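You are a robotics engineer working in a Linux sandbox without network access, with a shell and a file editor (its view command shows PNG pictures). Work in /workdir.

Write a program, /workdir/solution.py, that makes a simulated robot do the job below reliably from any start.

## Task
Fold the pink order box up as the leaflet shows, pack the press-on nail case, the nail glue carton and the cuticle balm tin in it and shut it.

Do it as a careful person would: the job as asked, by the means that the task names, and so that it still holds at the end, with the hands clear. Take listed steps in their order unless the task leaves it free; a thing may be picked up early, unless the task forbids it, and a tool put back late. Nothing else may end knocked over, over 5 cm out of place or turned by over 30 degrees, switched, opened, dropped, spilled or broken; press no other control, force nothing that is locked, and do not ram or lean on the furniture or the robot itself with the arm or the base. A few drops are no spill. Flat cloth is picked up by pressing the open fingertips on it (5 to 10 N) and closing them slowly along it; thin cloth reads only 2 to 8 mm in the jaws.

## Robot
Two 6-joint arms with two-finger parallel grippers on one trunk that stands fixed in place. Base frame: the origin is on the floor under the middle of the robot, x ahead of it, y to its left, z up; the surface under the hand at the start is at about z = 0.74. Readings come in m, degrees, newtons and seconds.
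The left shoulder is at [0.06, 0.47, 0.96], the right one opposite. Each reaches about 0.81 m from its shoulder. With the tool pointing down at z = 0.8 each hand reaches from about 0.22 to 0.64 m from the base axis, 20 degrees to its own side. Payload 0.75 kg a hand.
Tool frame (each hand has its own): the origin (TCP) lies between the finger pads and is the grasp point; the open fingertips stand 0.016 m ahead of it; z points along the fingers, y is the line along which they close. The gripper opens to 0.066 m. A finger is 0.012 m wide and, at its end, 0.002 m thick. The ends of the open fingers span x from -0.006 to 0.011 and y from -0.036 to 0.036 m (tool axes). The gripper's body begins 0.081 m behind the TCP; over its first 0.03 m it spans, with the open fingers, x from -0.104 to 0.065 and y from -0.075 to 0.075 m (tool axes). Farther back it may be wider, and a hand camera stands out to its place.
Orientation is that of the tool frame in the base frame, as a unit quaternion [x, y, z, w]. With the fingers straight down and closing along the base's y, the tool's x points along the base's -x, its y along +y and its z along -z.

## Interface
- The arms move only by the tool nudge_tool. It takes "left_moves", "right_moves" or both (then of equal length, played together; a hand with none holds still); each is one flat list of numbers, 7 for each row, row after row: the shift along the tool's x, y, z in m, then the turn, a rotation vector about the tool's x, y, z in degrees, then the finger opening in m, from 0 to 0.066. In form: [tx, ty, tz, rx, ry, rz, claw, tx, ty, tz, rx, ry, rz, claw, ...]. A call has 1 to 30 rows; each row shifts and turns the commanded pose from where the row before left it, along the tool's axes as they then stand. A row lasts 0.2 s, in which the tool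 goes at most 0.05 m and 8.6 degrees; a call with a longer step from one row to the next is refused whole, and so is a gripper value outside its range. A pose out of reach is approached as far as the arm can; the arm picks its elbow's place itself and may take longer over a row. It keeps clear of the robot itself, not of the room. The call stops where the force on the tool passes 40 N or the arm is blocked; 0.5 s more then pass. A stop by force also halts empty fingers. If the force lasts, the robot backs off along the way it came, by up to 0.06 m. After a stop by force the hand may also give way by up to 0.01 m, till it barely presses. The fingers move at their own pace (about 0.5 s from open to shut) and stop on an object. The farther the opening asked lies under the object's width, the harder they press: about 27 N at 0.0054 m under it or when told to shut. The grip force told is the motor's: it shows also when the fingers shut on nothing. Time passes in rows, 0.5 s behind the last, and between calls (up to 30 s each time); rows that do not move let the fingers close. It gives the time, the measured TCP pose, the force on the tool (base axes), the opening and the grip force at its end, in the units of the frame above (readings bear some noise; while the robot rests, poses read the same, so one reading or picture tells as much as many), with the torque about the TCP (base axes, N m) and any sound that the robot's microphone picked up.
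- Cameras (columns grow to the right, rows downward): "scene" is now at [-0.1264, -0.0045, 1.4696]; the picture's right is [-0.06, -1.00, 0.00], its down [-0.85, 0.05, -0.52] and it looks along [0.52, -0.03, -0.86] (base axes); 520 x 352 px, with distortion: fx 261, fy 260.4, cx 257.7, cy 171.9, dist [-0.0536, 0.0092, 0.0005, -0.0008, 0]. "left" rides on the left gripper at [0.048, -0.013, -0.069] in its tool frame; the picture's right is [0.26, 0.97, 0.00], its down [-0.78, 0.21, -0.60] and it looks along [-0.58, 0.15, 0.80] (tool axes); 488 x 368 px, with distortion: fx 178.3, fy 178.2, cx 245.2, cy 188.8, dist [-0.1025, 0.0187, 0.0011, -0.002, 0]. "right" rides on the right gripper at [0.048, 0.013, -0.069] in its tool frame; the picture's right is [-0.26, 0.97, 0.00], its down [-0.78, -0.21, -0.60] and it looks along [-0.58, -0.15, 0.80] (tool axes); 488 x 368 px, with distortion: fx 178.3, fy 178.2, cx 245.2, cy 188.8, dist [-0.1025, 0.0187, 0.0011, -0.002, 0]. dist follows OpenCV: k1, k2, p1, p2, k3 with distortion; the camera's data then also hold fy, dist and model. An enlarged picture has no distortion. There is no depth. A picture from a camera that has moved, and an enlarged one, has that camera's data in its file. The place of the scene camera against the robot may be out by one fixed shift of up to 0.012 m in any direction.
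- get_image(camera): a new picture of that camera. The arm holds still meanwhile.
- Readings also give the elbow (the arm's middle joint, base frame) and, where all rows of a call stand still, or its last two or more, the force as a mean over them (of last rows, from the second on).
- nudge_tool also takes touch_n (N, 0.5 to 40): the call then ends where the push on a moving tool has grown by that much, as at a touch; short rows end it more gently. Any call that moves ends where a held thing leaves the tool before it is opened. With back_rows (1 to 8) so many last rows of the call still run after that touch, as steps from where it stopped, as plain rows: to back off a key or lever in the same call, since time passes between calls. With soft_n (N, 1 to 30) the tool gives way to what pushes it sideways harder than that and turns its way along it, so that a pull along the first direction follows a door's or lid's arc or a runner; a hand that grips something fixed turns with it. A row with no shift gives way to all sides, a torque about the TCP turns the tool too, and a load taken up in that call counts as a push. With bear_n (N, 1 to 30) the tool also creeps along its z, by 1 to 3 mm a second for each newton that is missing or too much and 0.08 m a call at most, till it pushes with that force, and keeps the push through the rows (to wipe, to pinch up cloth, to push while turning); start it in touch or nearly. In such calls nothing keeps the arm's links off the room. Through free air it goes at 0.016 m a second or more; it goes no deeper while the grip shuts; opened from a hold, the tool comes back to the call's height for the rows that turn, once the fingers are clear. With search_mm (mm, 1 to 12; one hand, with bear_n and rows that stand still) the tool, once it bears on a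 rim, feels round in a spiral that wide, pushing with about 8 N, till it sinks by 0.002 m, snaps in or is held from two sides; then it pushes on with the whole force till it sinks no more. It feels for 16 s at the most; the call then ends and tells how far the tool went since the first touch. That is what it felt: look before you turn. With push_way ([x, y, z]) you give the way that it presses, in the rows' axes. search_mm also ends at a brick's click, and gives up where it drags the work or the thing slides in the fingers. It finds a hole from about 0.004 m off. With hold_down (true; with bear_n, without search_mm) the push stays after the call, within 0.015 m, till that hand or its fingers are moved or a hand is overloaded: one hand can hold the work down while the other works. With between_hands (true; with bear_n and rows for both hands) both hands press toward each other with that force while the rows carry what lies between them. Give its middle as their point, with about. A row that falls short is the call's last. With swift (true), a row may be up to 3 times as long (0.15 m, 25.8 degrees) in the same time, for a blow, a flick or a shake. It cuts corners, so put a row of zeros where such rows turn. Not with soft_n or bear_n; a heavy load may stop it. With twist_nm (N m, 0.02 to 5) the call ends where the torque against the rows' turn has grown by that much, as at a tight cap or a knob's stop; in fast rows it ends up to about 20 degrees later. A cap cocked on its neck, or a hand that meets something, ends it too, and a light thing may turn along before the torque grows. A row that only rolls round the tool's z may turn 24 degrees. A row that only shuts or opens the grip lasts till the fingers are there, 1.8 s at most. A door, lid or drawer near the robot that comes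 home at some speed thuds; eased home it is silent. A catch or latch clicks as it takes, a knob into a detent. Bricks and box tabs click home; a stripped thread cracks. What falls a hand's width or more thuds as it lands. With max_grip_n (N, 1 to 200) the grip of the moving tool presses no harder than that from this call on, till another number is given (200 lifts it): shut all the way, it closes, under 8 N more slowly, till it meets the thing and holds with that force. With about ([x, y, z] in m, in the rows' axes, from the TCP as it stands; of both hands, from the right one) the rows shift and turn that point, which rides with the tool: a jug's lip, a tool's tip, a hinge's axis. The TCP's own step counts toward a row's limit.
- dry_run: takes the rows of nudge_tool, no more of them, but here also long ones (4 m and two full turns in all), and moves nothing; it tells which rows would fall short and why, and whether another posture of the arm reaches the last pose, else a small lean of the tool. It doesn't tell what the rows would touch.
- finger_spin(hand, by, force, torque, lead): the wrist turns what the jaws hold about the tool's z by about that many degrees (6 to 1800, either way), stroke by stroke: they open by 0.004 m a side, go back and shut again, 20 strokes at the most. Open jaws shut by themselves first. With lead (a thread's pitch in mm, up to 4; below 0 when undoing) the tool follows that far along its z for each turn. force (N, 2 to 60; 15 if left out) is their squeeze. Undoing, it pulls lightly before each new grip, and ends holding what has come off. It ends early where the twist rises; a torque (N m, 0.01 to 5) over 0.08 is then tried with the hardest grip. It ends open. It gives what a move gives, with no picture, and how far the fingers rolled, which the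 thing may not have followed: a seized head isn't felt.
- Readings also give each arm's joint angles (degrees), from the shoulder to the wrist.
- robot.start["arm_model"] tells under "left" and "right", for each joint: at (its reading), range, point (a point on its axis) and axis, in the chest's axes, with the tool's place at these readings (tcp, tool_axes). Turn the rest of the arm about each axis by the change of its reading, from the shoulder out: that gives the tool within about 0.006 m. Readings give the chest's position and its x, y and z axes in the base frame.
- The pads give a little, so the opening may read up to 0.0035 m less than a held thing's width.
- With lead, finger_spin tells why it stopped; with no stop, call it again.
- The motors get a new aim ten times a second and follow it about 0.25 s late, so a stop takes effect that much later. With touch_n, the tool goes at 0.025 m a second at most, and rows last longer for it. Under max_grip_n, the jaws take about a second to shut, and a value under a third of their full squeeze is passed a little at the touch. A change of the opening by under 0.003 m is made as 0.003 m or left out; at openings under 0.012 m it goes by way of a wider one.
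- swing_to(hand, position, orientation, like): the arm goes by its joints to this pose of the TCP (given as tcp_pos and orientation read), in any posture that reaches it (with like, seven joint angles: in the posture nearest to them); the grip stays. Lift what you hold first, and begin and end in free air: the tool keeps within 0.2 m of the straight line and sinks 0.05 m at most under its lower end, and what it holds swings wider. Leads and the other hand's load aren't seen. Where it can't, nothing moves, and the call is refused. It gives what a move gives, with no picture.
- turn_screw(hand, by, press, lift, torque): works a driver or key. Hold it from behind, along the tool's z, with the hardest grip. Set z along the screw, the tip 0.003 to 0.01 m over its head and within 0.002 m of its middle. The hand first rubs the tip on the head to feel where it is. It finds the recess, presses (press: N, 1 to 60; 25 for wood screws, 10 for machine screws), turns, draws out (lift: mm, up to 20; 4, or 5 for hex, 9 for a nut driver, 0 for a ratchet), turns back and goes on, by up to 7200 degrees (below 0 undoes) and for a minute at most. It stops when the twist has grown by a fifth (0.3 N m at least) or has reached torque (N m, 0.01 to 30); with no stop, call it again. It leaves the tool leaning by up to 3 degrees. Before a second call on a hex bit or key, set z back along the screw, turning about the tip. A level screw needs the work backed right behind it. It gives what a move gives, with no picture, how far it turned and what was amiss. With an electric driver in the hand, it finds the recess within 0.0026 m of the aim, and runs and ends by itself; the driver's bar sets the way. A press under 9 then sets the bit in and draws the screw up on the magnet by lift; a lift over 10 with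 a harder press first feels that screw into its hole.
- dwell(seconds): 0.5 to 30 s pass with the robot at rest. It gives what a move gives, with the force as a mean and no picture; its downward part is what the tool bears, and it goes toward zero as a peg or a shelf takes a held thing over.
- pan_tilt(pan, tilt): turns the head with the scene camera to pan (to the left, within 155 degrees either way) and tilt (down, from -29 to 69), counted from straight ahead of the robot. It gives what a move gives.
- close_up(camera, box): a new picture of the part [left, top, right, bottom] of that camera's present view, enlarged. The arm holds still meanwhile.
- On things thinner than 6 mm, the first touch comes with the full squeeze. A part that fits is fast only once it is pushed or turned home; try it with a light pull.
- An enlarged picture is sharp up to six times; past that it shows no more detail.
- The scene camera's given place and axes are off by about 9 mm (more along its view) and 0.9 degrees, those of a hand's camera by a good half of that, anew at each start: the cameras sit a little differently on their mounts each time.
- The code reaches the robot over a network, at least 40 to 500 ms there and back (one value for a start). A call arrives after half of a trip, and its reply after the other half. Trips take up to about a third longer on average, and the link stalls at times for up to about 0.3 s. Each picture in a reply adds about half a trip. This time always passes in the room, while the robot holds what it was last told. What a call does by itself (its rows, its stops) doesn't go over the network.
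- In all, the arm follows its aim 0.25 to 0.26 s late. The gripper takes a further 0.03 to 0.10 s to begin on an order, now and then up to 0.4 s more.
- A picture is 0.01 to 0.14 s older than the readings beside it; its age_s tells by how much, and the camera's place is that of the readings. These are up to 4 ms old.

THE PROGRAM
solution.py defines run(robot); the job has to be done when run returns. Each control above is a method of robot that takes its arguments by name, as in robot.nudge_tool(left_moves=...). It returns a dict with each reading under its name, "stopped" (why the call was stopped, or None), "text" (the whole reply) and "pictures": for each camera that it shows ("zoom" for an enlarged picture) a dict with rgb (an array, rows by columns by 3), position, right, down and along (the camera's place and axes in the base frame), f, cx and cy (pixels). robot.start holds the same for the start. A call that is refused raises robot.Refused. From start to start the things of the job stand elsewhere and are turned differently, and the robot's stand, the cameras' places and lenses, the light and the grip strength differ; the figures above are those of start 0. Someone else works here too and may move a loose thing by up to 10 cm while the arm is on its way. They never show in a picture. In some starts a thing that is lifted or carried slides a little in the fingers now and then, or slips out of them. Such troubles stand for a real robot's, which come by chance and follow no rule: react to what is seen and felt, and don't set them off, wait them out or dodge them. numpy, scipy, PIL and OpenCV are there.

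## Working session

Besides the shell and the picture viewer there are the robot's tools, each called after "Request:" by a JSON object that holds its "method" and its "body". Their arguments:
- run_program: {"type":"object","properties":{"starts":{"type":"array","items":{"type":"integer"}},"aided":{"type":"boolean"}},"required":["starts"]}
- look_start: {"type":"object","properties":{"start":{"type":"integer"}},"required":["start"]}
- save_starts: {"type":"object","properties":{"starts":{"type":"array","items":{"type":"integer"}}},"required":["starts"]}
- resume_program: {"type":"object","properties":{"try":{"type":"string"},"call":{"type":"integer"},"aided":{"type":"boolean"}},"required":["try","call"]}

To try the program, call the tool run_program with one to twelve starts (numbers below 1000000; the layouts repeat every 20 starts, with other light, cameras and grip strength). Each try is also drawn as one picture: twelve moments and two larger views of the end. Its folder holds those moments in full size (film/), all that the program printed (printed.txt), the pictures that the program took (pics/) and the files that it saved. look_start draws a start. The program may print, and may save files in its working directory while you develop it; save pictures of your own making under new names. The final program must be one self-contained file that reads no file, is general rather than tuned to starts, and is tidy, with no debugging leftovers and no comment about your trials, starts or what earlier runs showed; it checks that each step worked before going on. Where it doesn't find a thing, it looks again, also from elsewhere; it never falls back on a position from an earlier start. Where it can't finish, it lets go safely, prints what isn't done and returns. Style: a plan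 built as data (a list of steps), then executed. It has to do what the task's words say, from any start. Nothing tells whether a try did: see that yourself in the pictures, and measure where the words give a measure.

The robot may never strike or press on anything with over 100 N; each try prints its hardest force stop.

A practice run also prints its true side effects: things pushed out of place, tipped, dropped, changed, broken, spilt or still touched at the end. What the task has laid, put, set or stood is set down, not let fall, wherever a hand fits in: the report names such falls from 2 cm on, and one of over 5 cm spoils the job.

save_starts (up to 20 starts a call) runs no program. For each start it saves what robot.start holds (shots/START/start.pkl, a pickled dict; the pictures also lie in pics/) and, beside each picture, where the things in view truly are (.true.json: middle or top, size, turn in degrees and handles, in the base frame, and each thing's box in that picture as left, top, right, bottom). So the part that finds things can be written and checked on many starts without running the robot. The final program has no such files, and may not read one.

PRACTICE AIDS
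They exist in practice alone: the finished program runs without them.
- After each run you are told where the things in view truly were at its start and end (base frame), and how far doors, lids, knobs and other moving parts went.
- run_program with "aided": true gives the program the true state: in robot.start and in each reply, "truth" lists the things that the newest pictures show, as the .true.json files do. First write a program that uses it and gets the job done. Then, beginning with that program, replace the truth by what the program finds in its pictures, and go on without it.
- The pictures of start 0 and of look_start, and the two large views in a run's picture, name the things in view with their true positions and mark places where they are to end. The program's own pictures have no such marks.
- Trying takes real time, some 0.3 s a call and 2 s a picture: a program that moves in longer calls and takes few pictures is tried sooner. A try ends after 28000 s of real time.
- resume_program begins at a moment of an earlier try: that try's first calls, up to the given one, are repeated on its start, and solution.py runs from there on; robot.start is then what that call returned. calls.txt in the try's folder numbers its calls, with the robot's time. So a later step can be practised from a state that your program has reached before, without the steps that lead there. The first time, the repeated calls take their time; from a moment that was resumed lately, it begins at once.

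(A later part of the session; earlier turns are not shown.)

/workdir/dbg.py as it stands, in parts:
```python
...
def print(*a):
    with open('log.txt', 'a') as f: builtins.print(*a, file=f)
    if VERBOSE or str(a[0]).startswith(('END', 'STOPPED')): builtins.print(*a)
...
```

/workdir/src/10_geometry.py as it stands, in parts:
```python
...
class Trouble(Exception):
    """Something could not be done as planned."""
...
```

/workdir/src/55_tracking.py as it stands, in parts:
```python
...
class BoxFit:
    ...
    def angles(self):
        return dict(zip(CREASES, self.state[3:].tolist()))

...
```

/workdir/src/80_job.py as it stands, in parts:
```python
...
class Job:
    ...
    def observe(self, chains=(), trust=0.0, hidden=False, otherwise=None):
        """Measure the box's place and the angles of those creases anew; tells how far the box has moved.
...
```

```bash
cd /workdir && cat src/55_tracking.py src/60_hands.py; cat dbg.py; cat lg.py
```

```text
# ---------------------------------------------------------------- following the box as it is folded

Edges = namedtuple("Edges", "point across half band backed usable")


def edges_of(names):
    return np.flatnonzero(np.isin(EDGE_PANEL, [list(PANELS).index(name) for name in names]))


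class BoxFit:
    """Fits the box's place and crease angles to pictures, by the edges where its pink ends.

    A state is (x, y, yaw) followed by the angles of CREASES. Cut edges show as bands that are not pink."""

    def __init__(self, pictures, place, angles):
        self.pictures, self.layers = pictures, {}
        self.state = np.r_[place, [angles[name] for name in CREASES]]
        self.spread, self.support = np.full(len(self.state), np.inf), 0.0

    @property
    def place(self):
        return self.state[:3].copy()

    @property
    def angles(self):
        return dict(zip(CREASES, self.state[3:].tolist()))

    def pinkness(self, picture, scale):
        if (picture, scale) not in self.layers:
            zoom = picture.pixels_per_mm(on_table(self.place)[:3, 3])
            pink = np.maximum(cv2.GaussianBlur(picture.magenta, (0, 0), 0.5 * scale * zoom), -25)
            level = cv2.GaussianBlur(cv2.dilate(pink, np.ones((int(12 * zoom) | 1,) * 2)), (0, 0), 4 * zoom)
            self.layers[picture, scale] = pink / np.maximum(level, 40)
        return self.layers[picture, scale]

    @staticmethod
    def poses(states):
        poses = panel_poses(dict(zip(CREASES, states.T[3:])))
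        frame = on_table(states[:, :3])
        return np.stack([frame @ T for T in poses.values()], 1)

    @staticmethod
    def placed(poses, which, vectors, shift=1):
        own = poses[:, EDGE_PANEL[which]]
        return np.einsum("hnij,nj->hni", own[..., :3, :3], vectors[which]) + shift * own[..., :3, 3]

    def edges(self, picture, states, which):
        """How the chosen edge points would look in each of the states."""
        eye, poses = picture.camera[:3, 3], self.poses(states)
        point, out = self.placed(poses, which, EDGE_POINT), self.placed(poses, which, EDGE_OUT, 0)
        normal, ray = poses[..., :3, 2][:, EDGE_PANEL[which]], unit(point - eye)
        across = unit(np.cross(np.cross(normal, out), ray))
        across *= np.where(dot(across, out) < 0, -1, 1)[..., None]
        half = CARD / 2 * np.abs(dot(normal, across))
        band = EDGE_CUT[which] & (dot(out, ray) < 0)
        back, number = inverse(poses).astype(np.float32), np.arange(len(PANELS))[:, None]
        start = carry(back, [eye])

        def crossings(offset):
            """How far behind the edge a ray that passes it by that much meets each of the other panels."""
            way = carry(back, (point + offset[..., None] * across)[:, None]) - start
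            t = (CARD / 2 - start[..., 2]) / np.where(np.abs(way[..., 2]) < 1e-3, 1e-3, way[..., 2])
            hit = (panel_at(start + t[..., None] * way) == number) & (number != EDGE_PANEL[which]) & (t > 0)
            return np.where(hit, (t - 1) * np.linalg.norm(point - eye, axis=-1)[:, None], np.inf).min(1)

        outside, inside = crossings(half + 2.5), crossings(-half - 2.5)
        backed = outside < np.inf
        usable = (outside > 6) & (inside > -1) & (~backed | band & (half > 0.6)) & picture.shows(point)
        return Edges(point, across, half, band, backed, usable)

    def contrast(self, picture, edges, scale, shift=0.0):
        """How well the picture shows each edge, if it lies that much farther out."""
        layer, gap = self.pinkness(picture, scale), 0.4 + 0.8 * scale

        def at(offset):
            return picture.at_points(layer, edges.point + (offset + shift)[..., None] * edges.across)

        end = np.where(edges.band, -edges.half, edges.half)
        inside, outside = at(end - gap), at(np.where(edges.backed, edges.half, end) + gap)
        ridge = np.minimum(inside, outside) - at(0 * end)
        return np.clip(np.where(edges.backed, (1 + scale) * ridge, inside - outside), -0.2, 1.0) * edges.usable

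    def score(self, states, which, scale):
        seen = [(picture, self.edges(picture, states, which)) for picture in self.pictures]
        shifts = np.array([-0.8, 0.8])[:, None, None] * scale
        return sum((self.contrast(picture, edges, scale, shifts).max(0) - 0.3 * edges.usable).sum(1) for picture, edges in seen)

    def merit(self, state, scale=1.0):
        """The score of all edges, where those that are seen on top of each other count only once."""
        total = 0.0
        for picture in self.pictures:
            edges = self.edges(picture, state[None], edges_of(PANELS))
            gains = self.contrast(picture, edges, scale, np.array([-0.8, 0.8])[:, None, None] * scale).max(0)[edges.usable] - 0.3
            seen = picture.project(edges.point[edges.usable])[0] / picture.pixels_per_mm(on_table(state[:3])[:3, 3])
            total += np.sum(gains / np.maximum(1 - np.linalg.norm(seen[:, None] - seen, axis=-1) / 6, 0).sum(1))
        return total

    def search(self, changes, which, scale):
        """Take the best of the changes to the state, as told first by the chosen edges and then by all."""
        states = self.state + changes
        rough = [self.score(part, which[::1 + len(which) // 160], scale) for part in np.array_split(states, 1 + len(states) // 200)]
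        self.state = max(states[np.argsort(np.concatenate(rough))[-60:]], key=lambda state: self.merit(state, scale))

    def search_place(self, reach, turn, step, which):
        shifts = grid(steps(-reach, reach, step), steps(-reach, reach, step), steps(-turn, turn, 0.45 * step))
        self.search(np.pad(shifts, ((0, 0), (0, len(CREASES)))), which, max(1.0, 0.6 * step))

    def search_angles(self, ranges, step):
        """Try the angles of a chain of creases over their ranges, all combined."""
        columns = [3 + CREASES.index(name) for name in ranges]
        values = grid(*(steps(low, high, step) for low, high in ranges.values()))
        changes = np.zeros((len(values), len(self.state)))
        changes[:, columns] = values - self.state[columns]
        self.search(changes, edges_of(carried_by(next(iter(ranges)))), max(1.0, 0.5 * step))

    def refine(self, expected, doubt, every, reaches):
        """Least squares on the offsets of the nearest edges, with the expected state as a prior."""
        for reach in reaches:
            points = self.placed(self.poses(self.state + np.vstack([0 * doubt, 0.1 * np.eye(len(doubt))])), every, EDGE_POINT)
            slopes, offsets, usable = [], [], 0
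            for picture in self.pictures:
                edges = self.edges(picture, self.state[None], every)
                score = self.contrast(picture, edges, 1.0, np.arange(-reach - 0.5, reach + 0.6, 0.5)[:, None]).T
                offset, height = best_peak(score)
                found = height > 0.25
                slopes.append(dot(points[1:] - points[0], edges.across).T[found] / 0.1)
                offsets.append(0.5 * offset[found])
                usable += edges.usable.sum()
            J, r, change = np.vstack(slopes), np.concatenate(offsets), np.zeros(len(doubt))
            for _ in range(4):
                weight = 1 / (1 + ((r - J @ change) / (0.4 * reach)) ** 2)
                known = J.T @ (J * weight[:, None]) + np.diag(doubt ** -2.0)
                change = np.linalg.solve(known, J.T @ (r * weight) + (expected - self.state) / doubt ** 2)
            self.state = self.state + change
        self.spread, self.support = np.sqrt(np.diag(inverse(known))), np.sum(weight > 0.4) / max(usable, 60)

    def run(self, chains=(), trust=0.0, lost=False):
        """chains: for each chain of creases that may have changed, {crease: (lowest, highest angle)}.

        The angles are sought both near the expected ones and over their whole ranges; the better fit is kept,
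        with the trust counting for the first."""
        doubt = np.r_[100, 100, 50, np.full(len(CREASES), 1.5)]
        still = edges_of(set(PANELS) - {name for chain in chains for name in carried_by(next(iter(chain)))})
        if lost:
            self.search_place(140, 45, 14, still)
        self.search_place(20, 9, 5, still)
        self.refine(self.state, doubt, still, (5, 3))
        expected, angles, fits = self.state, self.angles, []
        doubt[[3 + CREASES.index(name) for chain in chains for name in chain]] = 20.0
        for span in (12, 360) if chains else (0,):
            self.state = expected
            for chain in chains:
                ranges = {name: np.clip(angles[name] + np.array([-span, span]), *limits) for name, limits in chain.items()}
                cells = np.prod([np.ptp(limits) for limits in ranges.values()])
                self.search_angles(ranges, max(2.0, (cells / 700) ** (1 / len(chain))))
            self.refine(expected, doubt, edges_of(PANELS), (4, 3, 2, 1.5))
            fits.append((self.merit(self.state) + trust * (span < 360), self.state, self.spread, self.support))
        _, self.state, self.spread, self.support = max(fits, key=lambda fit: fit[0])
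        return self
# ---------------------------------------------------------------- a hand at work

# A waypoint's frame lies between the ends of the fingers and is given in the box's axes, as is its push.
# angles holds the creases that are bent meanwhile. A hand can take each frame in two ways, half a turn apart.
Waypoint = namedtuple("Waypoint", "frame opening push angles", defaults=(NONE, {}))
FLIPS = np.array([pose(-TIP), pose(R=rot_z(180)) @ pose(-TIP)])


def jaws(heading, roll=0.0, pitch=0.0):
    """Fingers down, closing along the heading; roll lifts the front finger, which is the one on the heading's side."""
    return rot_z(heading) @ rot_y(-roll) @ rot_x(pitch) @ np.array([[0, 1, 0], [1, 0, 0], [0, 0, -1.0]])


def by_rear_finger(point, R, opening, push=NONE, angles=None):
    """The waypoint that puts the lowest corner of the rear fingertip at the point."""
    corner = [-np.clip(100 * R[2, 0], -5, 5), -opening / 2 - 0.6, 0]
    return Waypoint(pose(point - R @ corner, R), opening, push, angles or {})


def pinch(angles, name, point, heading, opening=0.0, back=0.0):
    """A pinch on a panel. The point and the way the fingers point are given as on the flat blank."""
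    fingers = rot_z(heading)[:, 0]
    frame = pose(np.r_[point, CARD / 2][:3] - back * fingers, np.stack([np.cross(UP, fingers), UP, fingers], 1))
    return Waypoint(panel_poses(angles)[name] @ frame, opening, NONE, angles)


def aside(waypoint, shift, **changes):
    """The waypoint shifted, with no push."""
    return waypoint._replace(frame=pose(shift) @ waypoint.frame, **{"push": NONE, **changes})


class Hand:
    """An arm at work on the box. The arm that holds the box meanwhile takes up a share of its sideways push."""

    def __init__(self, job, arm, flip=0, holder=None, share=0.0):
        self.job, self.rig, self.arm, self.flip, self.holder, self.share = job, job.rig, arm, flip, holder, share

    def tool(self, waypoint):
        return self.job.box @ waypoint.frame @ FLIPS[self.flip]

    @property
    def rear_tip(self):
        return carry(inverse(self.job.box) @ self.arm.tool @ inverse(FLIPS[self.flip]), -self.arm.gap / 2 * Y)

    def miss(self, waypoint):
        """From the rear fingertip to where it should be."""
        return carry(waypoint.frame, -waypoint.opening / 2 * Y) - self.rear_tip

    def hop(self, waypoint, load=()):
        self.job.hop(self.arm, self.tool(waypoint), waypoint.opening, load)

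    def go(self, *waypoints, speed=60.0, rest=0, settle=False):
        axes, holder = self.job.box[:3, :3], self.holder
        track = self.rig.track(self.arm, [(self.tool(w), w.opening, axes @ w.push) for w in waypoints], speed)
        tracks = {self.arm: track}
        if holder:
            tracks[holder] = [(holder.goal, 0.0, np.r_[-self.share * push[:2], holder.push[2]]) for _, _, push in track]
        self.rig.play(tracks, rest)
        if settle:
            self.rig.settle(self.arm)

    def hold(self, waypoint, force):
        """Press down there, but not so that the force as it is read comes near the robot's limit."""
        self.go(waypoint._replace(push=-force * UP), speed=30, rest=3)
        if self.arm.load > 26:
            self.go(waypoint._replace(push=-max(force + 26 - self.arm.load, force / 2) * UP), speed=30)

    def follow(self, waypoints, most=12.0):
        """Along the waypoints against a load: the push is raised until the fingertip keeps up."""
        extra = 0.0
        self.go(waypoints[0], speed=30, rest=1)
        for before, waypoint in zip(waypoints, waypoints[1:]):
            way = unit(self.miss(waypoint) - self.miss(before))
            for _ in range(4):
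                self.go(waypoint._replace(push=waypoint.push + extra * way), speed=30)
                miss = self.miss(waypoint)
                if np.linalg.norm(miss) > 20:
                    raise Trouble(f"the {self.arm.name} finger slipped or stuck")
                extra = np.clip(extra + 0.7 * (miss @ way) / self.arm.give(self.job.box[:3, :3] @ way), -4, most)
                if miss @ way < (1 if waypoint is waypoints[-1] else 4):
                    break

    def lift(self, at, top, step, squeeze):
        """Raise an edge by friction along the waypoints at(angle, squeeze); tells whether it is still on the finger.

        The aim stays just ahead of the fingertip, and the force on the jaws shows how hard the edge is really pressed."""
        angles = steps(0, top, 1)
        heights = [self.miss(at(angle, 0))[2] + self.rear_tip[2] for angle in angles]
        angle, press, extra = 0.0, squeeze, 0.0
        for count in range(10 + int(2 * top / step)):
            felt = 2 * self.arm.squeeze
            if angle > top - 2 or (felt < 0.7 and count > 1):
                return felt > 2
            press = np.clip(press + 0.5 * (squeeze - felt), 0, squeeze + 4)
            ahead = at(min(angle + step * np.interp(count, [0, 2], [0, 1]), top), press)
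            way = unit(self.miss(at(angle + step, 0)) - self.miss(at(angle, 0)))
            self.go(ahead._replace(push=ahead.push + extra * way), speed=30)
            extra = np.clip(extra + 0.6 * (self.miss(ahead) @ way) / self.arm.give(self.job.box[:3, :3] @ way), -4, 14)
            angle = np.interp(self.rear_tip[2], heights, angles)
        raise Trouble(f"the {self.arm.name} finger stuck")

    def take(self, thinnest, thickest, force=200):
        """Shut the fingers on something of about that thickness."""
        if not thinnest < self.rig.grip(self.arm, 0, max_grip_n=force) < thickest:
            raise Trouble(f"the {self.arm.name} hand closed to {self.arm.gap:.1f} mm")

    def keep(self, thinnest):
        if self.arm.gap < thinnest:
            raise Trouble(f"it slipped out of the {self.arm.name} hand")


# ---- development aids (never part of the final program)
import pickle, base64, zlib, time
np.set_printoptions(precision=1, suppress=True, linewidth=170)
import builtins
def print(*a):
    with open('log.txt', 'a') as f: builtins.print(*a, file=f)
    if VERBOSE or str(a[0]).startswith(('END', 'STOPPED')): builtins.print(*a)
TRUE_PTS = {'front': ('front wall', (0, -66.6), (0, -90.1)), 'top': ('wall top', (0, -113.6), (0, -117.1)), 'inner': ('inner wall', (0, -120.4), (0, -143.6)),
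            'back': ('back wall', (0, 66.6), (0, 90.2)), 'lid': ('lid', (0, 113.7), (0, 175.2)), 'flap': ('lid flap', (0, 236.5), (0, 255.7))}
for _h, _s in (('left', -1), ('right', 1)):
    TRUE_PTS.update({_h + ' side': (_h + ' side', (_s * 81.5, 0), (_s * 105.1, 0)), _h + ' front ear': (_h + ' front ear', (_s * 105.8, -63.2), (_s * 105, -92.5)),
                     _h + ' back ear': (_h + ' back ear', (_s * 105.8, 63.2), (_s * 105, 89.8)), _h + ' wing': (_h + ' lid wing', (_s * 77, 175.3), None)})
KNOWN = []
def short(name): return ''.join(w[0] for w in name.split()) if ' ' in name else name
def true_state(truth, angles):
    angles = dict(angles); P, W = [], []; KNOWN[:] = [k for k, v in TRUE_PTS.items() if 'pink order box ' + v[0] in truth]
    for k, (nm, piv, cen) in TRUE_PTS.items():
        t = truth.get('pink order box ' + nm)
        if t: angles[k] = t['now']
    poses = panel_poses(angles)
    for k, (nm, piv, cen) in TRUE_PTS.items():
        t = truth.get('pink order box ' + nm)
        if t:
            P.append(carry(poses[k], [*piv, 1.5])); W.append(t['pivot'])
            if cen: P.append(carry(poses[k], [*cen, 1.5])); W.append(t['centre'])
    if len(P) < 4: return None, angles
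    P, W = np.array(P)[:, :2], np.array(W)[:, :2] * 1000
    p, w = P - P.mean(0), W - W.mean(0)
    yaw = np.degrees(np.arctan2(np.sum(p[:, 0] * w[:, 1] - p[:, 1] * w[:, 0]), np.sum(p * w)))
    return np.r_[W.mean(0) - rot_z(yaw)[:2, :2] @ P.mean(0), yaw], angles
class Spy:
    def __init__(self, robot, n=0):
        self._r, self.n, self.start, self.Refused, self.truth, self.t, self.pics = robot, n, robot.start, robot.Refused, {}, 0, 0
    def __getattr__(self, name):
        f = getattr(self._r, name)
        def call(**kw):
            r = f(**kw); self.n += 1; self.t = r.get('time_s', self.t)
            if 'time_s' in r: self.reply = r
            if r.get('pictures'):
                self.pics += 1
                if 'scene' in kw.get('camera', ''): self.truth = {}
                self.truth.update({t['name']: t for t in r.get('truth', [])})
            extra = [l for l in r['text'].split('\n') if not l.startswith(('left_', 'right_', 'chest', 'head', 'time_s', 'taken', 'stops so far', 'hardest press')) and 'joints allow' not in l]
            if extra and name not in ('close_up', 'get_image'): print('   #', self.n, extra)
            return r
        return call
def patch(cls, name):
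    def deco(new):
        old = getattr(cls, name)
        setattr(cls, name, lambda self, *a, **k: new(old, self, *a, **k))
    return deco
def checkpoint(job):
    s = {k: v for k, v in vars(job).items() if k not in ('robot', 'rig', 'ground', 'overview', 'found', 'busy', 'said', 'D')}
    s['arms'] = {n: vars(a) for n, a in job.rig.arms.items()}; s['clicks'] = job.rig.clicks; s['step'] = STEP[0]
    s['ground'] = {k: v.astype(np.float16) if v.dtype.kind == 'f' else v for k, v in vars(job.ground).items()}
    s['overview'] = {k: v for k, v in vars(job.overview).items() if k not in ('rgb', 'free')}
    s['found'] = {k: tuple(v) for k, v in job.found.items()}; s['D'] = getattr(job, 'D', None)
    open(f'ck_{job.robot.n}.pkl', 'wb').write(zlib.compress(pickle.dumps(s)))
def restore(robot):
    s = pickle.loads(zlib.decompress(base64.b64decode(SAVED))); job = Job(Spy(robot, SAVED_CALL))
    for n, v in s.pop('arms').items(): vars(job.rig.arms[n]).update(v)
    job.rig.clicks = s.pop('clicks'); STEP[0] = s.pop('step')
    vars(job.ground).update({k: v.astype(float) if v.dtype.kind == 'f' else v for k, v in s.pop('ground').items()})
    job.overview = object.__new__(Picture); vars(job.overview).update(s.pop('overview'))
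    if 'failures' in s: s['attempts'] = s.pop('failures')
    job.found = {k: Found(*v) for k, v in s.pop('found').items()}; vars(job).update(s)
    return job
STEP, FITS, OBS = [0], [], []
@patch(BoxFit, 'run')
def _(old, self, *a, **k):
    FITS.append(self); return old(self, *a, **k)
@patch(Job, 'observe')
def _(old, job, chains=(), *a, **k):
    del FITS[:]; before = (job.place.copy(), dict(job.angles))
    try: moved = old(job, chains, *a, **k)
    except Trouble: print('  SEE failed', job.robot.n, [round(f.support, 2) for f in FITS]); raise
    place, true = true_state(job.robot.truth, job.angles); names = [n for c in chains for n in c]; line = ''
    if place is not None:
        if getattr(job, 'D', None) is None: job.D = job.box @ inverse(on_table(place)); print('  D', job.place - place)
        E = inverse(job.D @ on_table(place)) @ job.box; e = np.r_[E[:2, 3], heading_of(E[:, 0])]
        W = job.D @ on_table(place)
        OBS.append(dict(n=job.robot.n, before=before, chains=chains, keys=[int(p.rgb.sum()) for p in FITS[0].pictures], cams=[p.camera for p in FITS[0].pictures], place=np.r_[W[:2, 3], heading_of(W[:, 0])], true={k: true[k] for k in KNOWN}))
        pickle.dump(OBS, open('obs.pkl', 'wb'))
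        if np.abs(e).max() > 2.5 or VERBOSE: line = f' err {e}'
        names += [n for n in CREASES if n not in names and abs(true[n] - job.angles[n]) > (5 if n != 'top' else 12)]
    sup = [round(float(f.support), 2) for f in FITS]
    if chains or len(names) > 1 or moved > 6 or min(sup) < 0.65 or VERBOSE:
        print(f'  see {job.robot.n} {sup} mv {moved:.0f}{line}', ' '.join(f'{short(n)} {job.angles[n]:.0f}' + (f'/{true[n]:.0f}' if n in KNOWN else '') for n in names))
    return moved
@patch(Job, 'advance')
def _(old, job, tasks, *a):
    checkpoint(job)
    if job.robot.n > STOP_CALL or sum(v for k, v in job.attempts.items() if k == tasks[0].name) >= STOP_TRIES: raise Trouble('debug stop')
    job.t0 = time.process_time(); job.ck = job.robot.n
    return old(job, tasks, *a)
@patch(Job, 'perform')
def _(old, job, task, c):
    hold = '' if c.hold is None else f' hold {c.hold.frame[:3, 3].round()} lean {np.degrees(np.arccos(-c.hold.frame[2, 2])):.0f}'
    print(f'@{job.ck} t{job.robot.t:.0f} {task.name}: {c.worker.name[0].upper()}{c.style}{c.flip} m{c.margin:.0f}{hold} cpu {time.process_time() - job.t0:.0f}')
    return old(job, task, c)
@patch(Job, 'transfer')
def _(old, job, t):
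    print(f'@{job.ck} t{job.robot.t:.0f} move {t.arm.name[0].upper()} {job.place.round()} > {t.route[5].round()} > {t.route[-1].round()} cpu {time.process_time() - job.t0:.0f}')
    return old(job, t)
@patch(Job, 'locate')
def _(old, job, article, *a, **k):
    f = old(job, article, *a, **k)
    if f.place is None: print('  not found', article.name); return f
    t = next((v for k, v in job.robot.truth.items() if article.name in k), None); line = ''
    if t and getattr(job, 'D', None) is not None:
        p = carry(job.D, np.array(t['centre']) * 1000); line = f' err {f.place[:2] - p[:2]} yaw {wrap(2 * (f.place[2] - t["yaw"])) / 2:.0f} z {p[2] - TABLE_Z:.0f}'
    if VERBOSE or f.score < 0.5 or (line and np.abs(f.place[:2] - p[:2]).max() > 3): print(f'  {short(article.name)} {f.place.round()} in box {carry(inverse(job.box), np.r_[f.place[:2], 0])[:2]} fl {f.floor} sc {f.score:.2f}{line}')
    return f
@patch(Hand, 'take')
def _(old, hand, *a):
    old(hand, *a)
    if VERBOSE: print('   take', round(hand.arm.gap, 1))
@patch(Hand, 'go')
def _(old, hand, *w, **k):
    old(hand, *w, **k)
    if VERBOSE > 1: print('   go', hand.rig.robot.n, hand.arm.name[0], 'z %.0f' % w[-1].frame[2, 3], 'miss', hand.miss(w[-1]), 'push', w[-1].push, 'gap %.1f' % hand.arm.gap, 'G', hand.rig.robot.reply[hand.arm.name + '_grasp_force'])
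    if VERBOSE > 2: peek(hand.job, hand.arm)
SAID = {}
def peek(job, arm):
    job.robot.close_up(camera='scene', box=PEEK(job)); job.robot.get_image(camera=arm.name); job.robot.n
    place, true = true_state(job.robot.truth, job.angles); new = {k: true[k] for k in KNOWN if abs(true[k] - SAID.get(k, job.angles[k])) > 1.5}; SAID.update(new)
    E = inverse(job.box) @ job.D @ on_table(place) if place is not None else np.eye(4)
    print('      ', job.robot.n, 'box', np.r_[E[:2, 3], heading_of(E[:, 0])], ' '.join(f'{short(k)} {v:.0f}' for k, v in new.items()))
def PEEK(job):
    uv = job.overview.project(carry(job.box, [0, 20, 30]))[0]; uv = np.clip(uv, [75, 51], job.overview.size - [76, 52])
    return [int(v) for v in (*uv - [74, 50], *uv + [74, 50])]
@patch(Rig, 'grip')
def _(old, rig, arm, *a, **k):
    g = old(rig, arm, *a, **k)
    if VERBOSE > 1: print('   grip', rig.robot.n, round(g, 1))
    if VERBOSE > 2: peek(JOB[0], arm)
    return g
JOB = []
_calibrate = calibrate
def calibrate(arms, place, scene, rim, views):
    r = _calibrate(arms, place, scene, rim, views)
    print('  cal', r[0], 'worst %.2f' % r[2], len(rim.points), [len(v.rim.points) for v in views])
    return r
def run(robot):
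    job = restore(robot) if SAVED else Job(Spy(robot))
    JOB.append(job)
    try:
        if not SAVED and not any(job.calibrate() for _ in range(3)): raise Trouble('calibration')
        if FIRST_STEP is not None: STEP[0] = FIRST_STEP
        EXTRA(job)
        while STEP[0] < STOP_STEP:
            job.complete(PLAN[STEP[0]]); STEP[0] += 1
        checkpoint(job); print('END', job.robot.n, 'pics', job.robot.pics, 't', job.robot.t)
    except Trouble as trouble:
        print('STOPPED', trouble, 'step', STEP[0], 'call', job.robot.n)
def EXTRA(job): pass
import sys,glob,re
# lg.py RUN [from to]: condensed log, only troubles unless a range is given
for d in sorted(glob.glob(f'/workdir/runs/{sys.argv[1]}*')):
    L=open((glob.glob(d+'/**/log.txt',recursive=True) or [d+'/printed.txt'])[0]).read().split('\n'); print('==',d.split('/')[-1], sum(' move ' in l and l[0]=='@' for l in L if l),'moves'); last=''; n=0
    for l in L:
        m=re.match(r'@(\d+)',l)
        if m: n=int(m.group(1))
        if len(sys.argv)>2:
            if int(sys.argv[2])<=n<=int(sys.argv[3]): print(re.sub(' +',' ',l)[:210])
            continue
        if m: last=l
        elif re.search('Trouble|STOP|END|SEE|limit|reach|block|Error|Trace',l) or re.search(r'mv [2-9]\d',l):
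            if last: print(re.sub(' +',' ',last)[:110]); last=''
            print('   ',re.sub(' +',' ',l).replace('; the commanded pose is now the measured one','').replace('(the readings are from after the stop)','')[:190])
```

```bash
cd /workdir && ls runs | tail -6; for s in 43 46 48; do echo == $s; grep -n "^@\|see \|Trouble\|lift\|true" runs/108_start$s/log.txt | head -24; done
```

```text
106_start59
107_start59
108_start43
108_start46
108_start47
108_start48
== 43
2:@56 t137 left side's edge: L(24,)1 m20 hold [55.  0.  3.] lean 14 cpu 1
3:@104 t217 left side's edge: L(24,)1 m20 hold [55.  0.  3.] lean 14 cpu 1
4:Trouble with the left side's edge: the left finger stuck.
5:  see 155 [0.83] mv 9 ls -3
6:@155 t295 left side's edge: R(-8,)0 m16 hold [55.  0.  3.] lean 39 cpu 1
7:  see 194 [0.84] mv 2 ls -3
8:@194 t370 left side's edge: R(-16,)1 m17 hold [55.  0.  3.] lean 39 cpu 1
9:  see 234 [0.83] mv 1 ls -3
10:@234 t446 left side's edge: R(-8,)1 m14 hold [55.  0.  3.] lean 39 cpu 1
11:  see 273 [0.84] mv 1 ls -3
12:@273 t519 left side's edge: R(-8,)0 m17 hold [55.  0.  3.] lean 39 cpu 1
13:  see 316 [0.84] mv 1 ls -3
14:@316 t599 left side's edge: R(-24,)1 m17 hold [35.  0.  3.] lean 39 cpu 1
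15:  see 356 [0.82] mv 1 ls -3
16:@356 t674 left side's edge: R(-24,)0 m16 hold [55.  0.  3.] lean 39 cpu 1
17:  see 397 [0.83] mv 1 ls -3
== 46
2:@55 t141 left side's edge: L(24,)1 m20 hold [55.  0.  3.] lean 24 cpu 1
3:@102 t226 left side's edge: L(24,)1 m20 hold [55.  0.  3.] lean 14 cpu 1
4:Trouble with the left side's edge: the left finger stuck.
5:  see 159 [0.94] mv 5 ls 48
6:@159 t315 left side: L(16, -35)1 m19 hold [30. 24.  3.] lean 24 cpu 2
7:  see 198 [0.88] mv 5 ls 95 lfe -40 lbe -39
8:@198 t414 right side's edge: R(24,)0 m14 hold [-10.   0.   3.] lean 32 cpu 0
9:@241 t493 move R [ 325. -137. -137.] > [ 349. -129. -131.] > [ 373. -121. -125.] cpu 5
10:@241 t531 right side: R(8, 35)1 m18 hold [-30. -24.   3.] lean 32 cpu 6
11:  see 298 [0.85] mv 2 rs 92 rfe -36 rbe -34
12:@298 t636 left back ear: R(0,)0 m7 hold [ -50. -145.    3.] lean 14 cpu 2
13:  see 326 [0.85] mv 3 ls 91 lbe 91
14:@326 t720 right back ear: R(0,)0 m22 hold [ -50. -145.    3.] lean 14 cpu 1
15:  see 355 [0.86] mv 2 rs 89 rbe 90
16:@355 t797 right front ear: R(0,)1 m15 hold [ -50. -145.    3.] lean 24 cpu 1
17:  see 384 [0.85] mv 2 rs 88 rfe 91
18:@384 t875 move R [ 372. -120. -125.] > [ 364. -128. -131.] > [ 356. -136. -137.] cpu 4
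19:@384 t917 left front ear: R(0,)1 m4 hold [  50. -145.    3.] lean 14 cpu 6
21:Trouble with the left front ear: a move was stopped: out of reach.
22:  see 414 [0.87] mv 2 ls 92 lfe -40
23:@414 t944 left front ear: R(0,)1 m4 hold [  50. -145.    3.] lean 14 cpu 4
25:Trouble with the left front ear: a move was stopped: out of reach.
26:  see 430 [0.88] mv 1 ls 92 lfe -40
27:@430 t980 move R [ 356. -133. -137.] > [ 332. -125. -139.] > [ 308. -117. -141.] cpu 4
== 48
2:@58 t140 left side's edge: L(16,)1 m20 hold [55.  0.  3.] lean 14 cpu 1
3:  see 107 [0.49, 0.81] mv 5 
4:@107 t220 left side's edge: L(16,)0 m22 hold [55.  0.  3.] lean 14 cpu 1
5:Trouble with the left side's edge: the left finger stuck.
6:  see 160 [0.94] mv 10 ls 49
7:@160 t307 left side: L(16, 0)0 m13 hold [30. 24.  3.] lean 32 cpu 3
8:  see 200 [0.79] mv 6 ls 95 lfe -41 lbe -38
9:@200 t408 move R [ 337. -117. -126.] > [ 329. -117. -128.] > [ 321. -117. -130.] cpu 1
10:@200 t441 right side's edge: R(24,)0 m17 hold [-10.   0.   3.] lean 32 cpu 2
11:@262 t515 move R [ 322. -118. -130.] > [ 346. -126. -132.] > [ 370. -134. -134.] cpu 4
12:@262 t551 right side: R(8, 35)1 m18 hold [  0. -24.   3.] lean 32 cpu 6
13:  see 320 [0.8] mv 2 rs 93 rfe -38 rbe -35
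14:@320 t652 left back ear: R(0,)0 m21 hold [ -50. -145.    3.] lean 14 cpu 2
15:  see 350 [0.76] mv 4 ls 90 lbe 90
16:@350 t732 right back ear: R(0,)0 m22 hold [ -50. -145.    3.] lean 14 cpu 1
17:  see 374 [0.78] mv 2 rs 88 rbe 89
18:@374 t800 right front ear: R(0,)1 m15 hold [ -50. -145.    3.] lean 24 cpu 1
19:  see 398 [0.81] mv 2 rs 88 rfe 93
20:@398 t870 left front ear: R(0,)1 m4 hold [  50. -145.    3.] lean 14 cpu 4
21:  see 432 [0.75] mv 9 ls 89 lfe 94
22:@432 t958 front edge: L(0,)1 m18 hold [-10.  30.   3.] lean 14 cpu 1
23:@482 t1041 move R [ 374. -139. -133.] > [ 382. -131. -135.] > [ 390. -123. -137.] cpu 3
24:@482 t1081 front wall: L(8,)1 m16 hold [ 0. 20.  3.] lean 39 cpu 4
25:  see 555 [0.89] mv 4 front 53 top 68
```

```bash
cd /workdir && cat mk.py x7.py; ls runs/108_start43 | head -30; sed -n 56,106p runs/108_start43/calls.txt | cut -c1-150 | tail -22
```

```text
"""mk.py [final] [from=RUN:CALL] [steps=N] [calls=N] [v=N] [x=file]"""
import glob, sys, base64
opt = dict(a.split('=') if '=' in a else (a, 1) for a in sys.argv[1:])
text = '\n\n'.join(open(f).read() for f in sorted(glob.glob('/workdir/src/*.py')))
if 'final' not in opt:
    saved, call = None, 0
    if 'from' in opt:
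        run, call = opt['from'].split(':'); saved = base64.b64encode(open(glob.glob(f'/workdir/runs/{run}*/**/ck_{call}.pkl', recursive=True)[0], 'rb').read()).decode()
    text += open('/workdir/dbg.py').read()
    text += f"SAVED, SAVED_CALL, STOP_STEP, STOP_CALL, STOP_TRIES, VERBOSE = {saved!r}, {call}, {opt.get('steps', 8)}, {opt.get('calls', 99999)}, {opt.get('tries', 99)}, {opt.get('v', 0)}\n"
    text += f"FIRST_STEP = {opt.get('step')}\n"
    if 'x' in opt: text += open(opt['x']).read()
open('/workdir/solution.py', 'w').write(text); compile(text, 's', 'exec'); print(len(text.split('\n')), 'lines')
_go = Hand.go
def slow(h, *ws, **k):
    _go(h, *ws, **k)
    if h.holder:
        r = h.job.robot; r.truth = {}; r.get_image(camera=h.arm.name)
        a = ' '.join(f"{short(k[15:])} {t['now']:.1f}" for k, t in r.truth.items() if 'now' in t and abs(t['now'] - h.job.angles.get(k[15:], 0)) > 0.35 and 'ear' not in k and (abs(t['now']) < 60))
        print(r.n, 'p', ws[-1].push, 'tip', h.rear_tip, 'G %.1f H %.0f' % (h.arm.squeeze, h.holder.load), a)
Hand.go = slow
calls.txt
ck_104.pkl
ck_155.pkl
ck_194.pkl
ck_234.pkl
ck_273.pkl
ck_316.pkl
ck_356.pkl
ck_397.pkl
ck_56.pkl
film
film.png
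log.txt
pics
printed.txt
solution.py
85 185.7 s nudge_tool
86 186.4 s nudge_tool
87 187.2 s nudge_tool
88 188.0 s nudge_tool
89 188.8 s nudge_tool
90 189.6 s nudge_tool
91 190.4 s nudge_tool
92 191.1 s nudge_tool
93 192.1 s nudge_tool
94 193.3 s nudge_tool
95 196.9 s dwell
96 198.2 s nudge_tool
97 199.1 s nudge_tool
98 200.5 s nudge_tool
99 207.1 s nudge_tool
100 208.0 s swing_to
101 210.3 s nudge_tool
102 216.2 s nudge_tool
103 217.0 s swing_to
104 217.1 s close_up
105 224.0 s nudge_tool
106 224.0 s close_up
```

```bash
cd /workdir && cat > x9.py <<'E'
def EXTRA(job):
    job.robot.get_image(camera='scene')
    print({k[15:]: round(t['now'],1) for k,t in job.robot.truth.items() if 'now' in t})
    print('known', {k: round(v,1) for k,v in job.angles.items() if abs(v)>0.5})
    job.angles['left side'] = 17.0
    job.observe((), 4.0, otherwise={**job.angles, 'left side': 0.0})
    job.angles['left side'] = 17.0
    job.observe([{'left side': (0, 110)}], 4.0)
    raise Trouble('probe')
E
python3 mk.py from=108_start43:104 x=x9.py v=1; ls runs/108_start43/pics | head -40
```

```text
2392 lines
000_left.json
000_left.png
000_right.json
000_right.png
000_scene.json
000_scene.png
008_scene.json
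008_scene.png
009_scene.json
009_scene.png
010_zoom.json
010_zoom.png
015_left.json
015_left.png
019_left.json
019_left.png
023_left.json
023_left.png
027_left.json
027_left.png
031_left.json
031_left.png
035_left.json
035_left.png
044_right.json
044_right.png
048_right.json
048_right.png
053_right.json
053_right.png
057_right.json
057_right.png
061_right.json
061_right.png
066_right.json
066_right.png
071_scene.json
071_scene.png
072_zoom.json
072_zoom.png
```

Request:
{"method": "resume_program", "body": {"try": "108_start43", "call": 104, "aided": true}}

```text
start 43: the program ran to its end; ended at 218 s after 3 calls; force stops 0; side effects: none; picture: runs/109_start43/film.png
truly, at the start (base frame, m): pink order box middle [0.327, -0.123, 0.741], turned -140.0 degrees; press-on nail case middle [0.534, -0.033, 0.756], turned -142.0 degrees; pink order box inside top [0.328, -0.124, 0.743], turned -140.0 degrees; nail glue carton middle [0.486, 0.031, 0.756], turned -142.0 degrees; cuticle balm tin middle [0.44, 0.09, 0.756], turned -142.0 degrees; pink order box back wall middle [0.385, -0.191, 0.741], turned to -0.0 degrees (shut 90.0, open 0.0); pink order box left back ear middle [0.465, -0.123, 0.741], turned to 0.0 degrees (shut 90.0, open 0.0); pink order box lid middle [0.44, -0.256, 0.741], turned to -0.0 degrees (shut 90.0, open 0.0); pink order box right back ear middle [0.305, -0.259, 0.741], turned to 0.0 degrees (shut 90.0, open 0.0); pink order box left front ear middle [0.347, 0.016, 0.741], turned to -0.0 degrees (shut 90.0, open 0.0); pink order box left side middle [0.407, -0.054, 0.741], turned to -0.0 degrees (shut 90.0, open 0.0); pink order box right side middle [0.247, -0.191, 0.741], turned to -0.0 degrees (shut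 90.0, open 0.0); pink order box left lid wing middle [0.514, -0.197, 0.741], turned to 0.0 degrees (shut 90.0, open 0.0); pink order box right lid wing middle [0.37, -0.32, 0.741], turned to 0.0 degrees (shut 90.0, open 0.0); pink order box front wall middle [0.268, -0.054, 0.741], turned to -0.0 degrees (shut 90.0, open 0.0); pink order box inner wall middle [0.234, -0.013, 0.741], turned to 0.0 degrees (shut 90.0, open 0.0)
truly, at the end (base frame, m): pink order box middle [0.329, -0.121, 0.742], turned -140.0 degrees; press-on nail case middle [0.534, -0.033, 0.756], turned -142.0 degrees; pink order box inside top [0.33, -0.122, 0.743], turned -140.0 degrees; nail glue carton middle [0.486, 0.031, 0.756], turned -142.0 degrees; cuticle balm tin middle [0.44, 0.09, 0.756], turned -142.0 degrees; pink order box right lid wing middle [0.371, -0.318, 0.742], turned to 0.0 degrees (shut 90.0, open 0.0); pink order box right back ear middle [0.306, -0.257, 0.742], turned to 0.0 degrees (shut 90.0, open 0.0); pink order box lid middle [0.442, -0.256, 0.742], turned to -0.0 degrees (shut 90.0, open 0.0); pink order box right side middle [0.249, -0.188, 0.742], turned to 0.0 degrees (shut 90.0, open 0.0); pink order box lid flap middle [0.493, -0.317, 0.741], turned to -0.0 degrees (shut 90.0, open 0.0); pink order box back wall middle [0.387, -0.19, 0.742], turned to -0.0 degrees (shut 90.0, open 0.0); order box leaflet middle [0.61, -0.424, 0.873], turned -137.0 degrees; pink order box right front ear middle [0.19, -0.117, 0.742], turned to 0.0 degrees (shut 90.0, open 0.0); pink order box left back ear middle [0.459, -0.13, 0.761], turned to 0.0 degrees (shut 90.0, open 0.0); pink order box left lid wing middle [0.516, -0.197, 0.742], turned to 0.0 degrees (shut 90.0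, open 0.0); pink order box left side middle [0.402, -0.061, 0.761], turned to 57.6 degrees (shut 90.0, open 0.0)
truly, parts that move: pink order box back wall turns from 90 (shut) to 0 (open) degrees: -0 at the start, -0 to -0 on the way, -0 at the end; pink order box left back ear turns from 90 (shut) to 0 (open) degrees: 0 at the start, 0 to 0 on the way, 0 at the end; pink order box lid turns from 90 (shut) to 0 (open) degrees: -0 at the start, -0 to -0 on the way, -0 at the end; pink order box right back ear turns from 90 (shut) to 0 (open) degrees: 0 at the start, 0 to 0 on the way, 0 at the end; pink order box left front ear turns from 90 (shut) to 0 (open) degrees: -0 at the start, -0 to -0 on the way, 0 at the end; pink order box left side turns from 90 (shut) to 0 (open) degrees: -0 at the start, -0 to 105.4 on the way, 57.6 at the end; pink order box right side turns from 90 (shut) to 0 (open) degrees: -0 at the start, -0 to -0 on the way, 0 at the end; pink order box left lid wing turns from 90 (shut) to 0 (open) degrees: 0 at the start, 0 to 0 on the way, 0 at the end
{'right lid wing': 0.0, 'right back ear': 0.0, 'lid': -0.0, 'right side': 0.0, 'lid flap': -0.0, 'back wall': -0.0, 'left back ear': 0.0, 'left lid wing': 0.0, 'left side': 57.6, 'front wall': 0.0}
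known {'left side': 5.7}
  D [-1.5  2.2  0.3]
  see 106 [0.7] mv 0 err [-0.  0.  0.] ls 4/58
  see 107 [0.94] mv 2 err [-1.3  1.  -0.2] ls 57/58
STOPPED probe step 0 call 107
```

```bash
cd /workdir && sed -i 's/ and (abs(t\[.now.\]) < 60))/)/' x7.py && cat x7.py && python3 mk.py from=108_start43:56 x=x7.py v=1 calls=60
```

```text
_go = Hand.go
def slow(h, *ws, **k):
    _go(h, *ws, **k)
    if h.holder:
        r = h.job.robot; r.truth = {}; r.get_image(camera=h.arm.name)
        a = ' '.join(f"{short(k[15:])} {t['now']:.1f}" for k, t in r.truth.items() if 'now' in t and abs(t['now'] - h.job.angles.get(k[15:], 0)) > 0.35 and 'ear' not in k)
        print(r.n, 'p', ws[-1].push, 'tip', h.rear_tip, 'G %.1f H %.0f' % (h.arm.squeeze, h.holder.load), a)
Hand.go = slow
2391 lines
```

Request:
{"method": "resume_program", "body": {"try": "108_start43", "call": 56, "aided": true}}

```text
start 43: the program ran to its end; ended at 209 s after 65 calls; force stops 0; side effects: none; picture: runs/110_start43/film.png
truly, at the start (base frame, m): pink order box middle [0.327, -0.123, 0.741], turned -140.0 degrees; press-on nail case middle [0.534, -0.033, 0.756], turned -142.0 degrees; pink order box inside top [0.328, -0.124, 0.743], turned -140.0 degrees; nail glue carton middle [0.486, 0.031, 0.756], turned -142.0 degrees; cuticle balm tin middle [0.44, 0.09, 0.756], turned -142.0 degrees; pink order box back wall middle [0.385, -0.191, 0.741], turned to -0.0 degrees (shut 90.0, open 0.0); pink order box left back ear middle [0.465, -0.123, 0.741], turned to 0.0 degrees (shut 90.0, open 0.0); pink order box lid middle [0.44, -0.256, 0.741], turned to -0.0 degrees (shut 90.0, open 0.0); pink order box right back ear middle [0.305, -0.259, 0.741], turned to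 0.0 degrees (shut 90.0, open 0.0); pink order box left front ear middle [0.347, 0.016, 0.741], turned to -0.0 degrees (shut 90.0, open 0.0); pink order box left side middle [0.407, -0.054, 0.741], turned to -0.0 degrees (shut 90.0, open 0.0); pink order box right side middle [0.247, -0.191, 0.741], turned to -0.0 degrees (shut 90.0, open 0.0); pink order box left lid wing middle [0.514, -0.197, 0.741], turned to 0.0 degrees (shut 90.0, open 0.0); pink order box right lid wing middle [0.37, -0.32, 0.741], turned to 0.0 degrees (shut 90.0, open 0.0); pink order box front wall middle [0.268, -0.054, 0.741], turned to -0.0 degrees (shut 90.0, open 0.0); pink order box inner wall middle [0.234, -0.013, 0.741], turned to 0.0 degrees (shut 90.0, open 0.0)
truly, at the end (base frame, m): pink order box middle [0.329, -0.12, 0.742], turned -140.0 degrees; press-on nail case middle [0.534, -0.033, 0.756], turned -142.0 degrees; pink order box inside top [0.33, -0.121, 0.743], turned -140.0 degrees; nail glue carton middle [0.486, 0.031, 0.756], turned -142.0 degrees; cuticle balm tin middle [0.44, 0.09, 0.756], turned -142.0 degrees; pink order box right lid wing middle [0.373, -0.317, 0.742], turned to 0.0 degrees (shut 90.0, open 0.0); pink order box right back ear middle [0.307, -0.256, 0.742], turned to 0.0 degrees (shut 90.0, open 0.0); pink order box lid middle [0.443, -0.254, 0.742], turned to -0.0 degrees (shut 90.0, open 0.0); pink order box right side middle [0.249, -0.188, 0.742], turned to 0.0 degrees (shut 90.0, open 0.0); pink order box lid flap middle [0.495, -0.315, 0.741], turned to 0.0 degrees (shut 90.0, open 0.0); pink order box back wall middle [0.388, -0.189, 0.742], turned to 0.0 degrees (shut 90.0, open 0.0); order box leaflet middle [0.61, -0.424, 0.873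], turned -137.0 degrees; pink order box right front ear middle [0.189, -0.118, 0.742], turned to -0.0 degrees (shut 90.0, open 0.0); pink order box left lid wing middle [0.516, -0.194, 0.742], turned to 0.0 degrees (shut 90.0, open 0.0); pink order box left back ear middle [0.467, -0.12, 0.742], turned to 0.0 degrees (shut 90.0, open 0.0); pink order box front wall middle [0.27, -0.051, 0.742], turned to 0.0 degrees (shut 90.0, open 0.0)
truly, parts that move: pink order box back wall turns from 90 (shut) to 0 (open) degrees: -0 at the start, -0 to -0 on the way, 0 at the end; pink order box left back ear turns from 90 (shut) to 0 (open) degrees: 0 at the start, 0 to 0 on the way, 0 at the end; pink order box lid turns from 90 (shut) to 0 (open) degrees: -0 at the start, -0 to -0 on the way, -0 at the end; pink order box right back ear turns from 90 (shut) to 0 (open) degrees: 0 at the start, 0 to 0 on the way, 0 at the end; pink order box left front ear turns from 90 (shut) to 0 (open) degrees: -0 at the start, -0 to -0 on the way, 0 at the end; pink order box left side turns from 90 (shut) to 0 (open) degrees: -0 at the start, -0 to 12.2 on the way, 0 at the end; pink order box right side turns from 90 (shut) to 0 (open) degrees: -0 at the start, -0 to -0 on the way, 0 at the end; pink order box left lid wing turns from 90 (shut) to 0 (open) degrees: 0 at the start, 0 to 0 on the way, 0 at the end
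@56 t0 left side's edge: L(24,)1 m20 hold [55.  0.  3.] lean 14 cpu 1
  D [0.3 2.3 0. ]
  see 58 [0.99] mv 0 err [-0.  0.  0.] 
  see 64 [0.95] mv 1 err [-0.3 -0.1  0. ] 
69 p [0. 0. 0.] tip [-135.2    4.9    9.3] G 0.1 H 25 
71 p [ -0.  -0. -11.] tip [-135.     3.2    2.8] G 0.0 H 24 
73 p [-0. -0. -3.] tip [-134.8    3.9    2.9] G 0.6 H 28 
75 p [ 6. -0. -3.] tip [-129.     3.9    2.7] G 2.4 H 30 
77 p [ 6. -0. -5.] tip [-128.9    3.9    2.8] G 2.9 H 29 
79 p [ 6. -0. -5.] tip [-128.9    4.     3.7] G 2.7 H 30 ls 1.1
81 p [ 6. -0. -5.] tip [-128.9    3.9    4.3] G 2.7 H 31 ls 2.1
83 p [ 6. -0. -5.] tip [-128.6    3.8    5.7] G 2.6 H 30 ls 3.5
85 p [-0. -0. -3.] tip [-134.6    4.6    5.9] G 0.1 H 22 ls 0.9
87 p [ -0.  -0. -11.] tip [-134.5    4.2    2.9] G 0.2 H 24 ls 0.9
89 p [-0. -0. -3.] tip [-134.1    3.8    3.1] G 0.3 H 24 ls 0.9
91 p [ 6. -0. -3.] tip [-128.9    3.6    2.8] G 3.2 H 29 ls 0.9
93 p [ 7.3 -0.   0. ] tip [-129.     3.5    2.8] G 3.3 H 29 ls 1.0
95 p [ 7.5 -0.  -0. ] tip [-129.     3.4    2.9] G 3.3 H 29 ls 1.0
97 p [ 7.8 -0.   0.7] tip [-128.9    2.6    3.2] G 3.5 H 27 ls 0.9
99 p [ 7.9 -0.   2.2] tip [-129.1    2.4    3.5] G 4.3 H 27 ls 1.6
101 p [ 7.2 -0.   3.8] tip [-129.1    2.5    3.9] G 4.8 H 26 ls 2.2
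103 p [ 6.  -0.   5.4] tip [-129.     2.3    4.8] G 3.5 H 28 ls 3.2
105 p [ 6.2 -0.   6.8] tip [-128.9    2.3    5.8] G 4.5 H 28 ls 4.6
107 p [ 5.5 -0.   8.2] tip [-129.2    4.8   10.3] G 3.2 H 27 ls 9.1
109 p [ 6.8 -0.   8.4] tip [-128.5    5.1   13. ] G 3.3 H 27 ls 12.2
111 p [ 7.7 -0.   9. ] tip [-76.1   4.9  28. ] G 0.1 H 28 
113 p [0. 0. 0.] tip [-134.3    3.7   20. ] G 0.2 H 23 
115 p [0. 0. 0.] tip [-137.4    2.7   68.2] G 0.1 H 23 
  see 121 [0.96] mv 3 err [ 0.1 -0.1  0.1] ls -0
STOPPED debug stop step 0 call 121
```

```bash
cd /workdir && python3 lg.py 108_start46 430 2000 | cut -c1-170; ls runs/108_start46/pics | grep zoom.png | tr '\n' ' '; grep -n "close_up\|get_image" runs/108_start46/calls.txt | sed -n 45,70p | tr '\n' ';'
```

```text
== 108_start46 5 moves
@430 t980 move R [ 356. -133. -137.] > [ 332. -125. -139.] > [ 308. -117. -141.] cpu 4
@430 t1024 left front ear: L(0,)1 m10 hold [ 0. 150. 3.] lean 0 cpu 6
 see 477 [0.91] mv 2 ls 90 lfe 92
@477 t1094 move R [ 307. -114. -141.] > [ 307. -114. -151.] > [ 307. -114. -161.] cpu 4
@477 t1138 front edge: L(0,)1 m17 hold [10. 30. 3.] lean 14 cpu 5
@544 t1216 move R [ 311. -111. -161.] > [ 319. -127. -163.] > [ 327. -143. -165.] cpu 2
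@544 t1250 front wall: L(24,)1 m17 hold [ 0. 34. 3.] lean 32 cpu 4
 see 611 [0.82] mv 6 front 54 top 20
@611 t1352 front wall: L(0,)0 m14 hold [ 0. 34. 3.] lean 32 cpu 1
 see 659 [0.81] mv 6 front 54 top 20
@659 t1451 front wall: L(8,)1 m16 hold [ 0. 20. 3.] lean 39 cpu 1
 see 699 [0.82] mv 5 front 54 top 19
@699 t1540 front wall: L(16,)1 m18 hold [ 0. 34. 3.] lean 32 cpu 1
 see 742 [0.82] mv 5 front 54 top 19
@742 t1633 front wall: L(0,)1 m14 hold [ 0. 34. 3.] lean 39 cpu 1
 see 782 [0.82] mv 4 front 53 top 19
@782 t1721 front wall: L(8,)0 m16 hold [ 0. 34. 3.] lean 32 cpu 1
 see 828 [0.82] mv 4 front 54 top 19
@828 t1818 front wall: L(-8,)1 m14 hold [ 0. 34. 3.] lean 39 cpu 1
 see 876 [0.83] mv 5 front 53 top 19
@876 t1913 front wall: L(8,)0 m16 hold [ 0. 34. 3.] lean 32 cpu 1
 see 922 [0.83] mv 5 front 54 top 18
STOPPED too many attempts failed step 2 call 922

010_zoom.png 071_zoom.png 073_zoom.png 083_zoom.png 125_zoom.png 127_zoom.png 135_zoom.png 188_zoom.png 190_zoom.png 199_zoom.png 231_zoom.png 234_zoom.png 242_zoom.png 277_zoom.png 280_zoom.png 295_zoom.png 298_zoom.png 303_zoom.png 337_zoom.png 341_zoom.png 346_zoom.png 368_zoom.png 371_zoom.png 377_zoom.png 398_zoom.png 402_zoom.png 411_zoom.png 429_zoom.png 433_zoom.png 448_zoom.png 452_zoom.png 460_zoom.png 464_zoom.png 476_zoom.png 480_zoom.png 498_zoom.png 500_zoom.png 507_zoom.png 525_zoom.png 529_zoom.png 547_zoom.png 549_zoom.png 557_zoom.png 593_zoom.png 596_zoom.png 609_zoom.png 611_zoom.png 618_zoom.png 662_zoom.png 664_zoom.png 672_zoom.png 711_zoom.png 713_zoom.png 720_zoom.png 752_zoom.png 754_zoom.png 760_zoom.png 796_zoom.png 798_zoom.png 805_zoom.png 837_zoom.png 839_zoom.png 849_zoom.png 884_zoom.png 886_zoom.png 895_zoom.png 933_zoom.png 935_zoom.png 945_zoom.png 980_zoom.png 385:385 877.0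 s get_image;388:388 890.1 s close_up;403:403 917.0 s close_up;406:406 926.9 s close_up;414:414 943.9 s close_up;415:415 946.0 s get_image;418:418 959.0 s close_up;430:430 980.5 s close_up;431:431 982.4 s get_image;434:434 994.6 s close_up;452:452 1024.3 s close_up;454:454 1030.3 s close_up;460:460 1043.3 s close_up;477:477 1094.5 s close_up;478:478 1096.8 s get_image;481:481 1108.4 s close_up;499:499 1138.4 s close_up;501:501 1145.2 s close_up;508:508 1159.8 s close_up;544:544 1216.4 s close_up;545:545 1218.2 s get_image;547:547 1226.5 s close_up;560:560 1250.0 s close_up;562:562 1257.6 s close_up;569:569 1273.6 s close_up;611:611 1352.2 s close_up;
```

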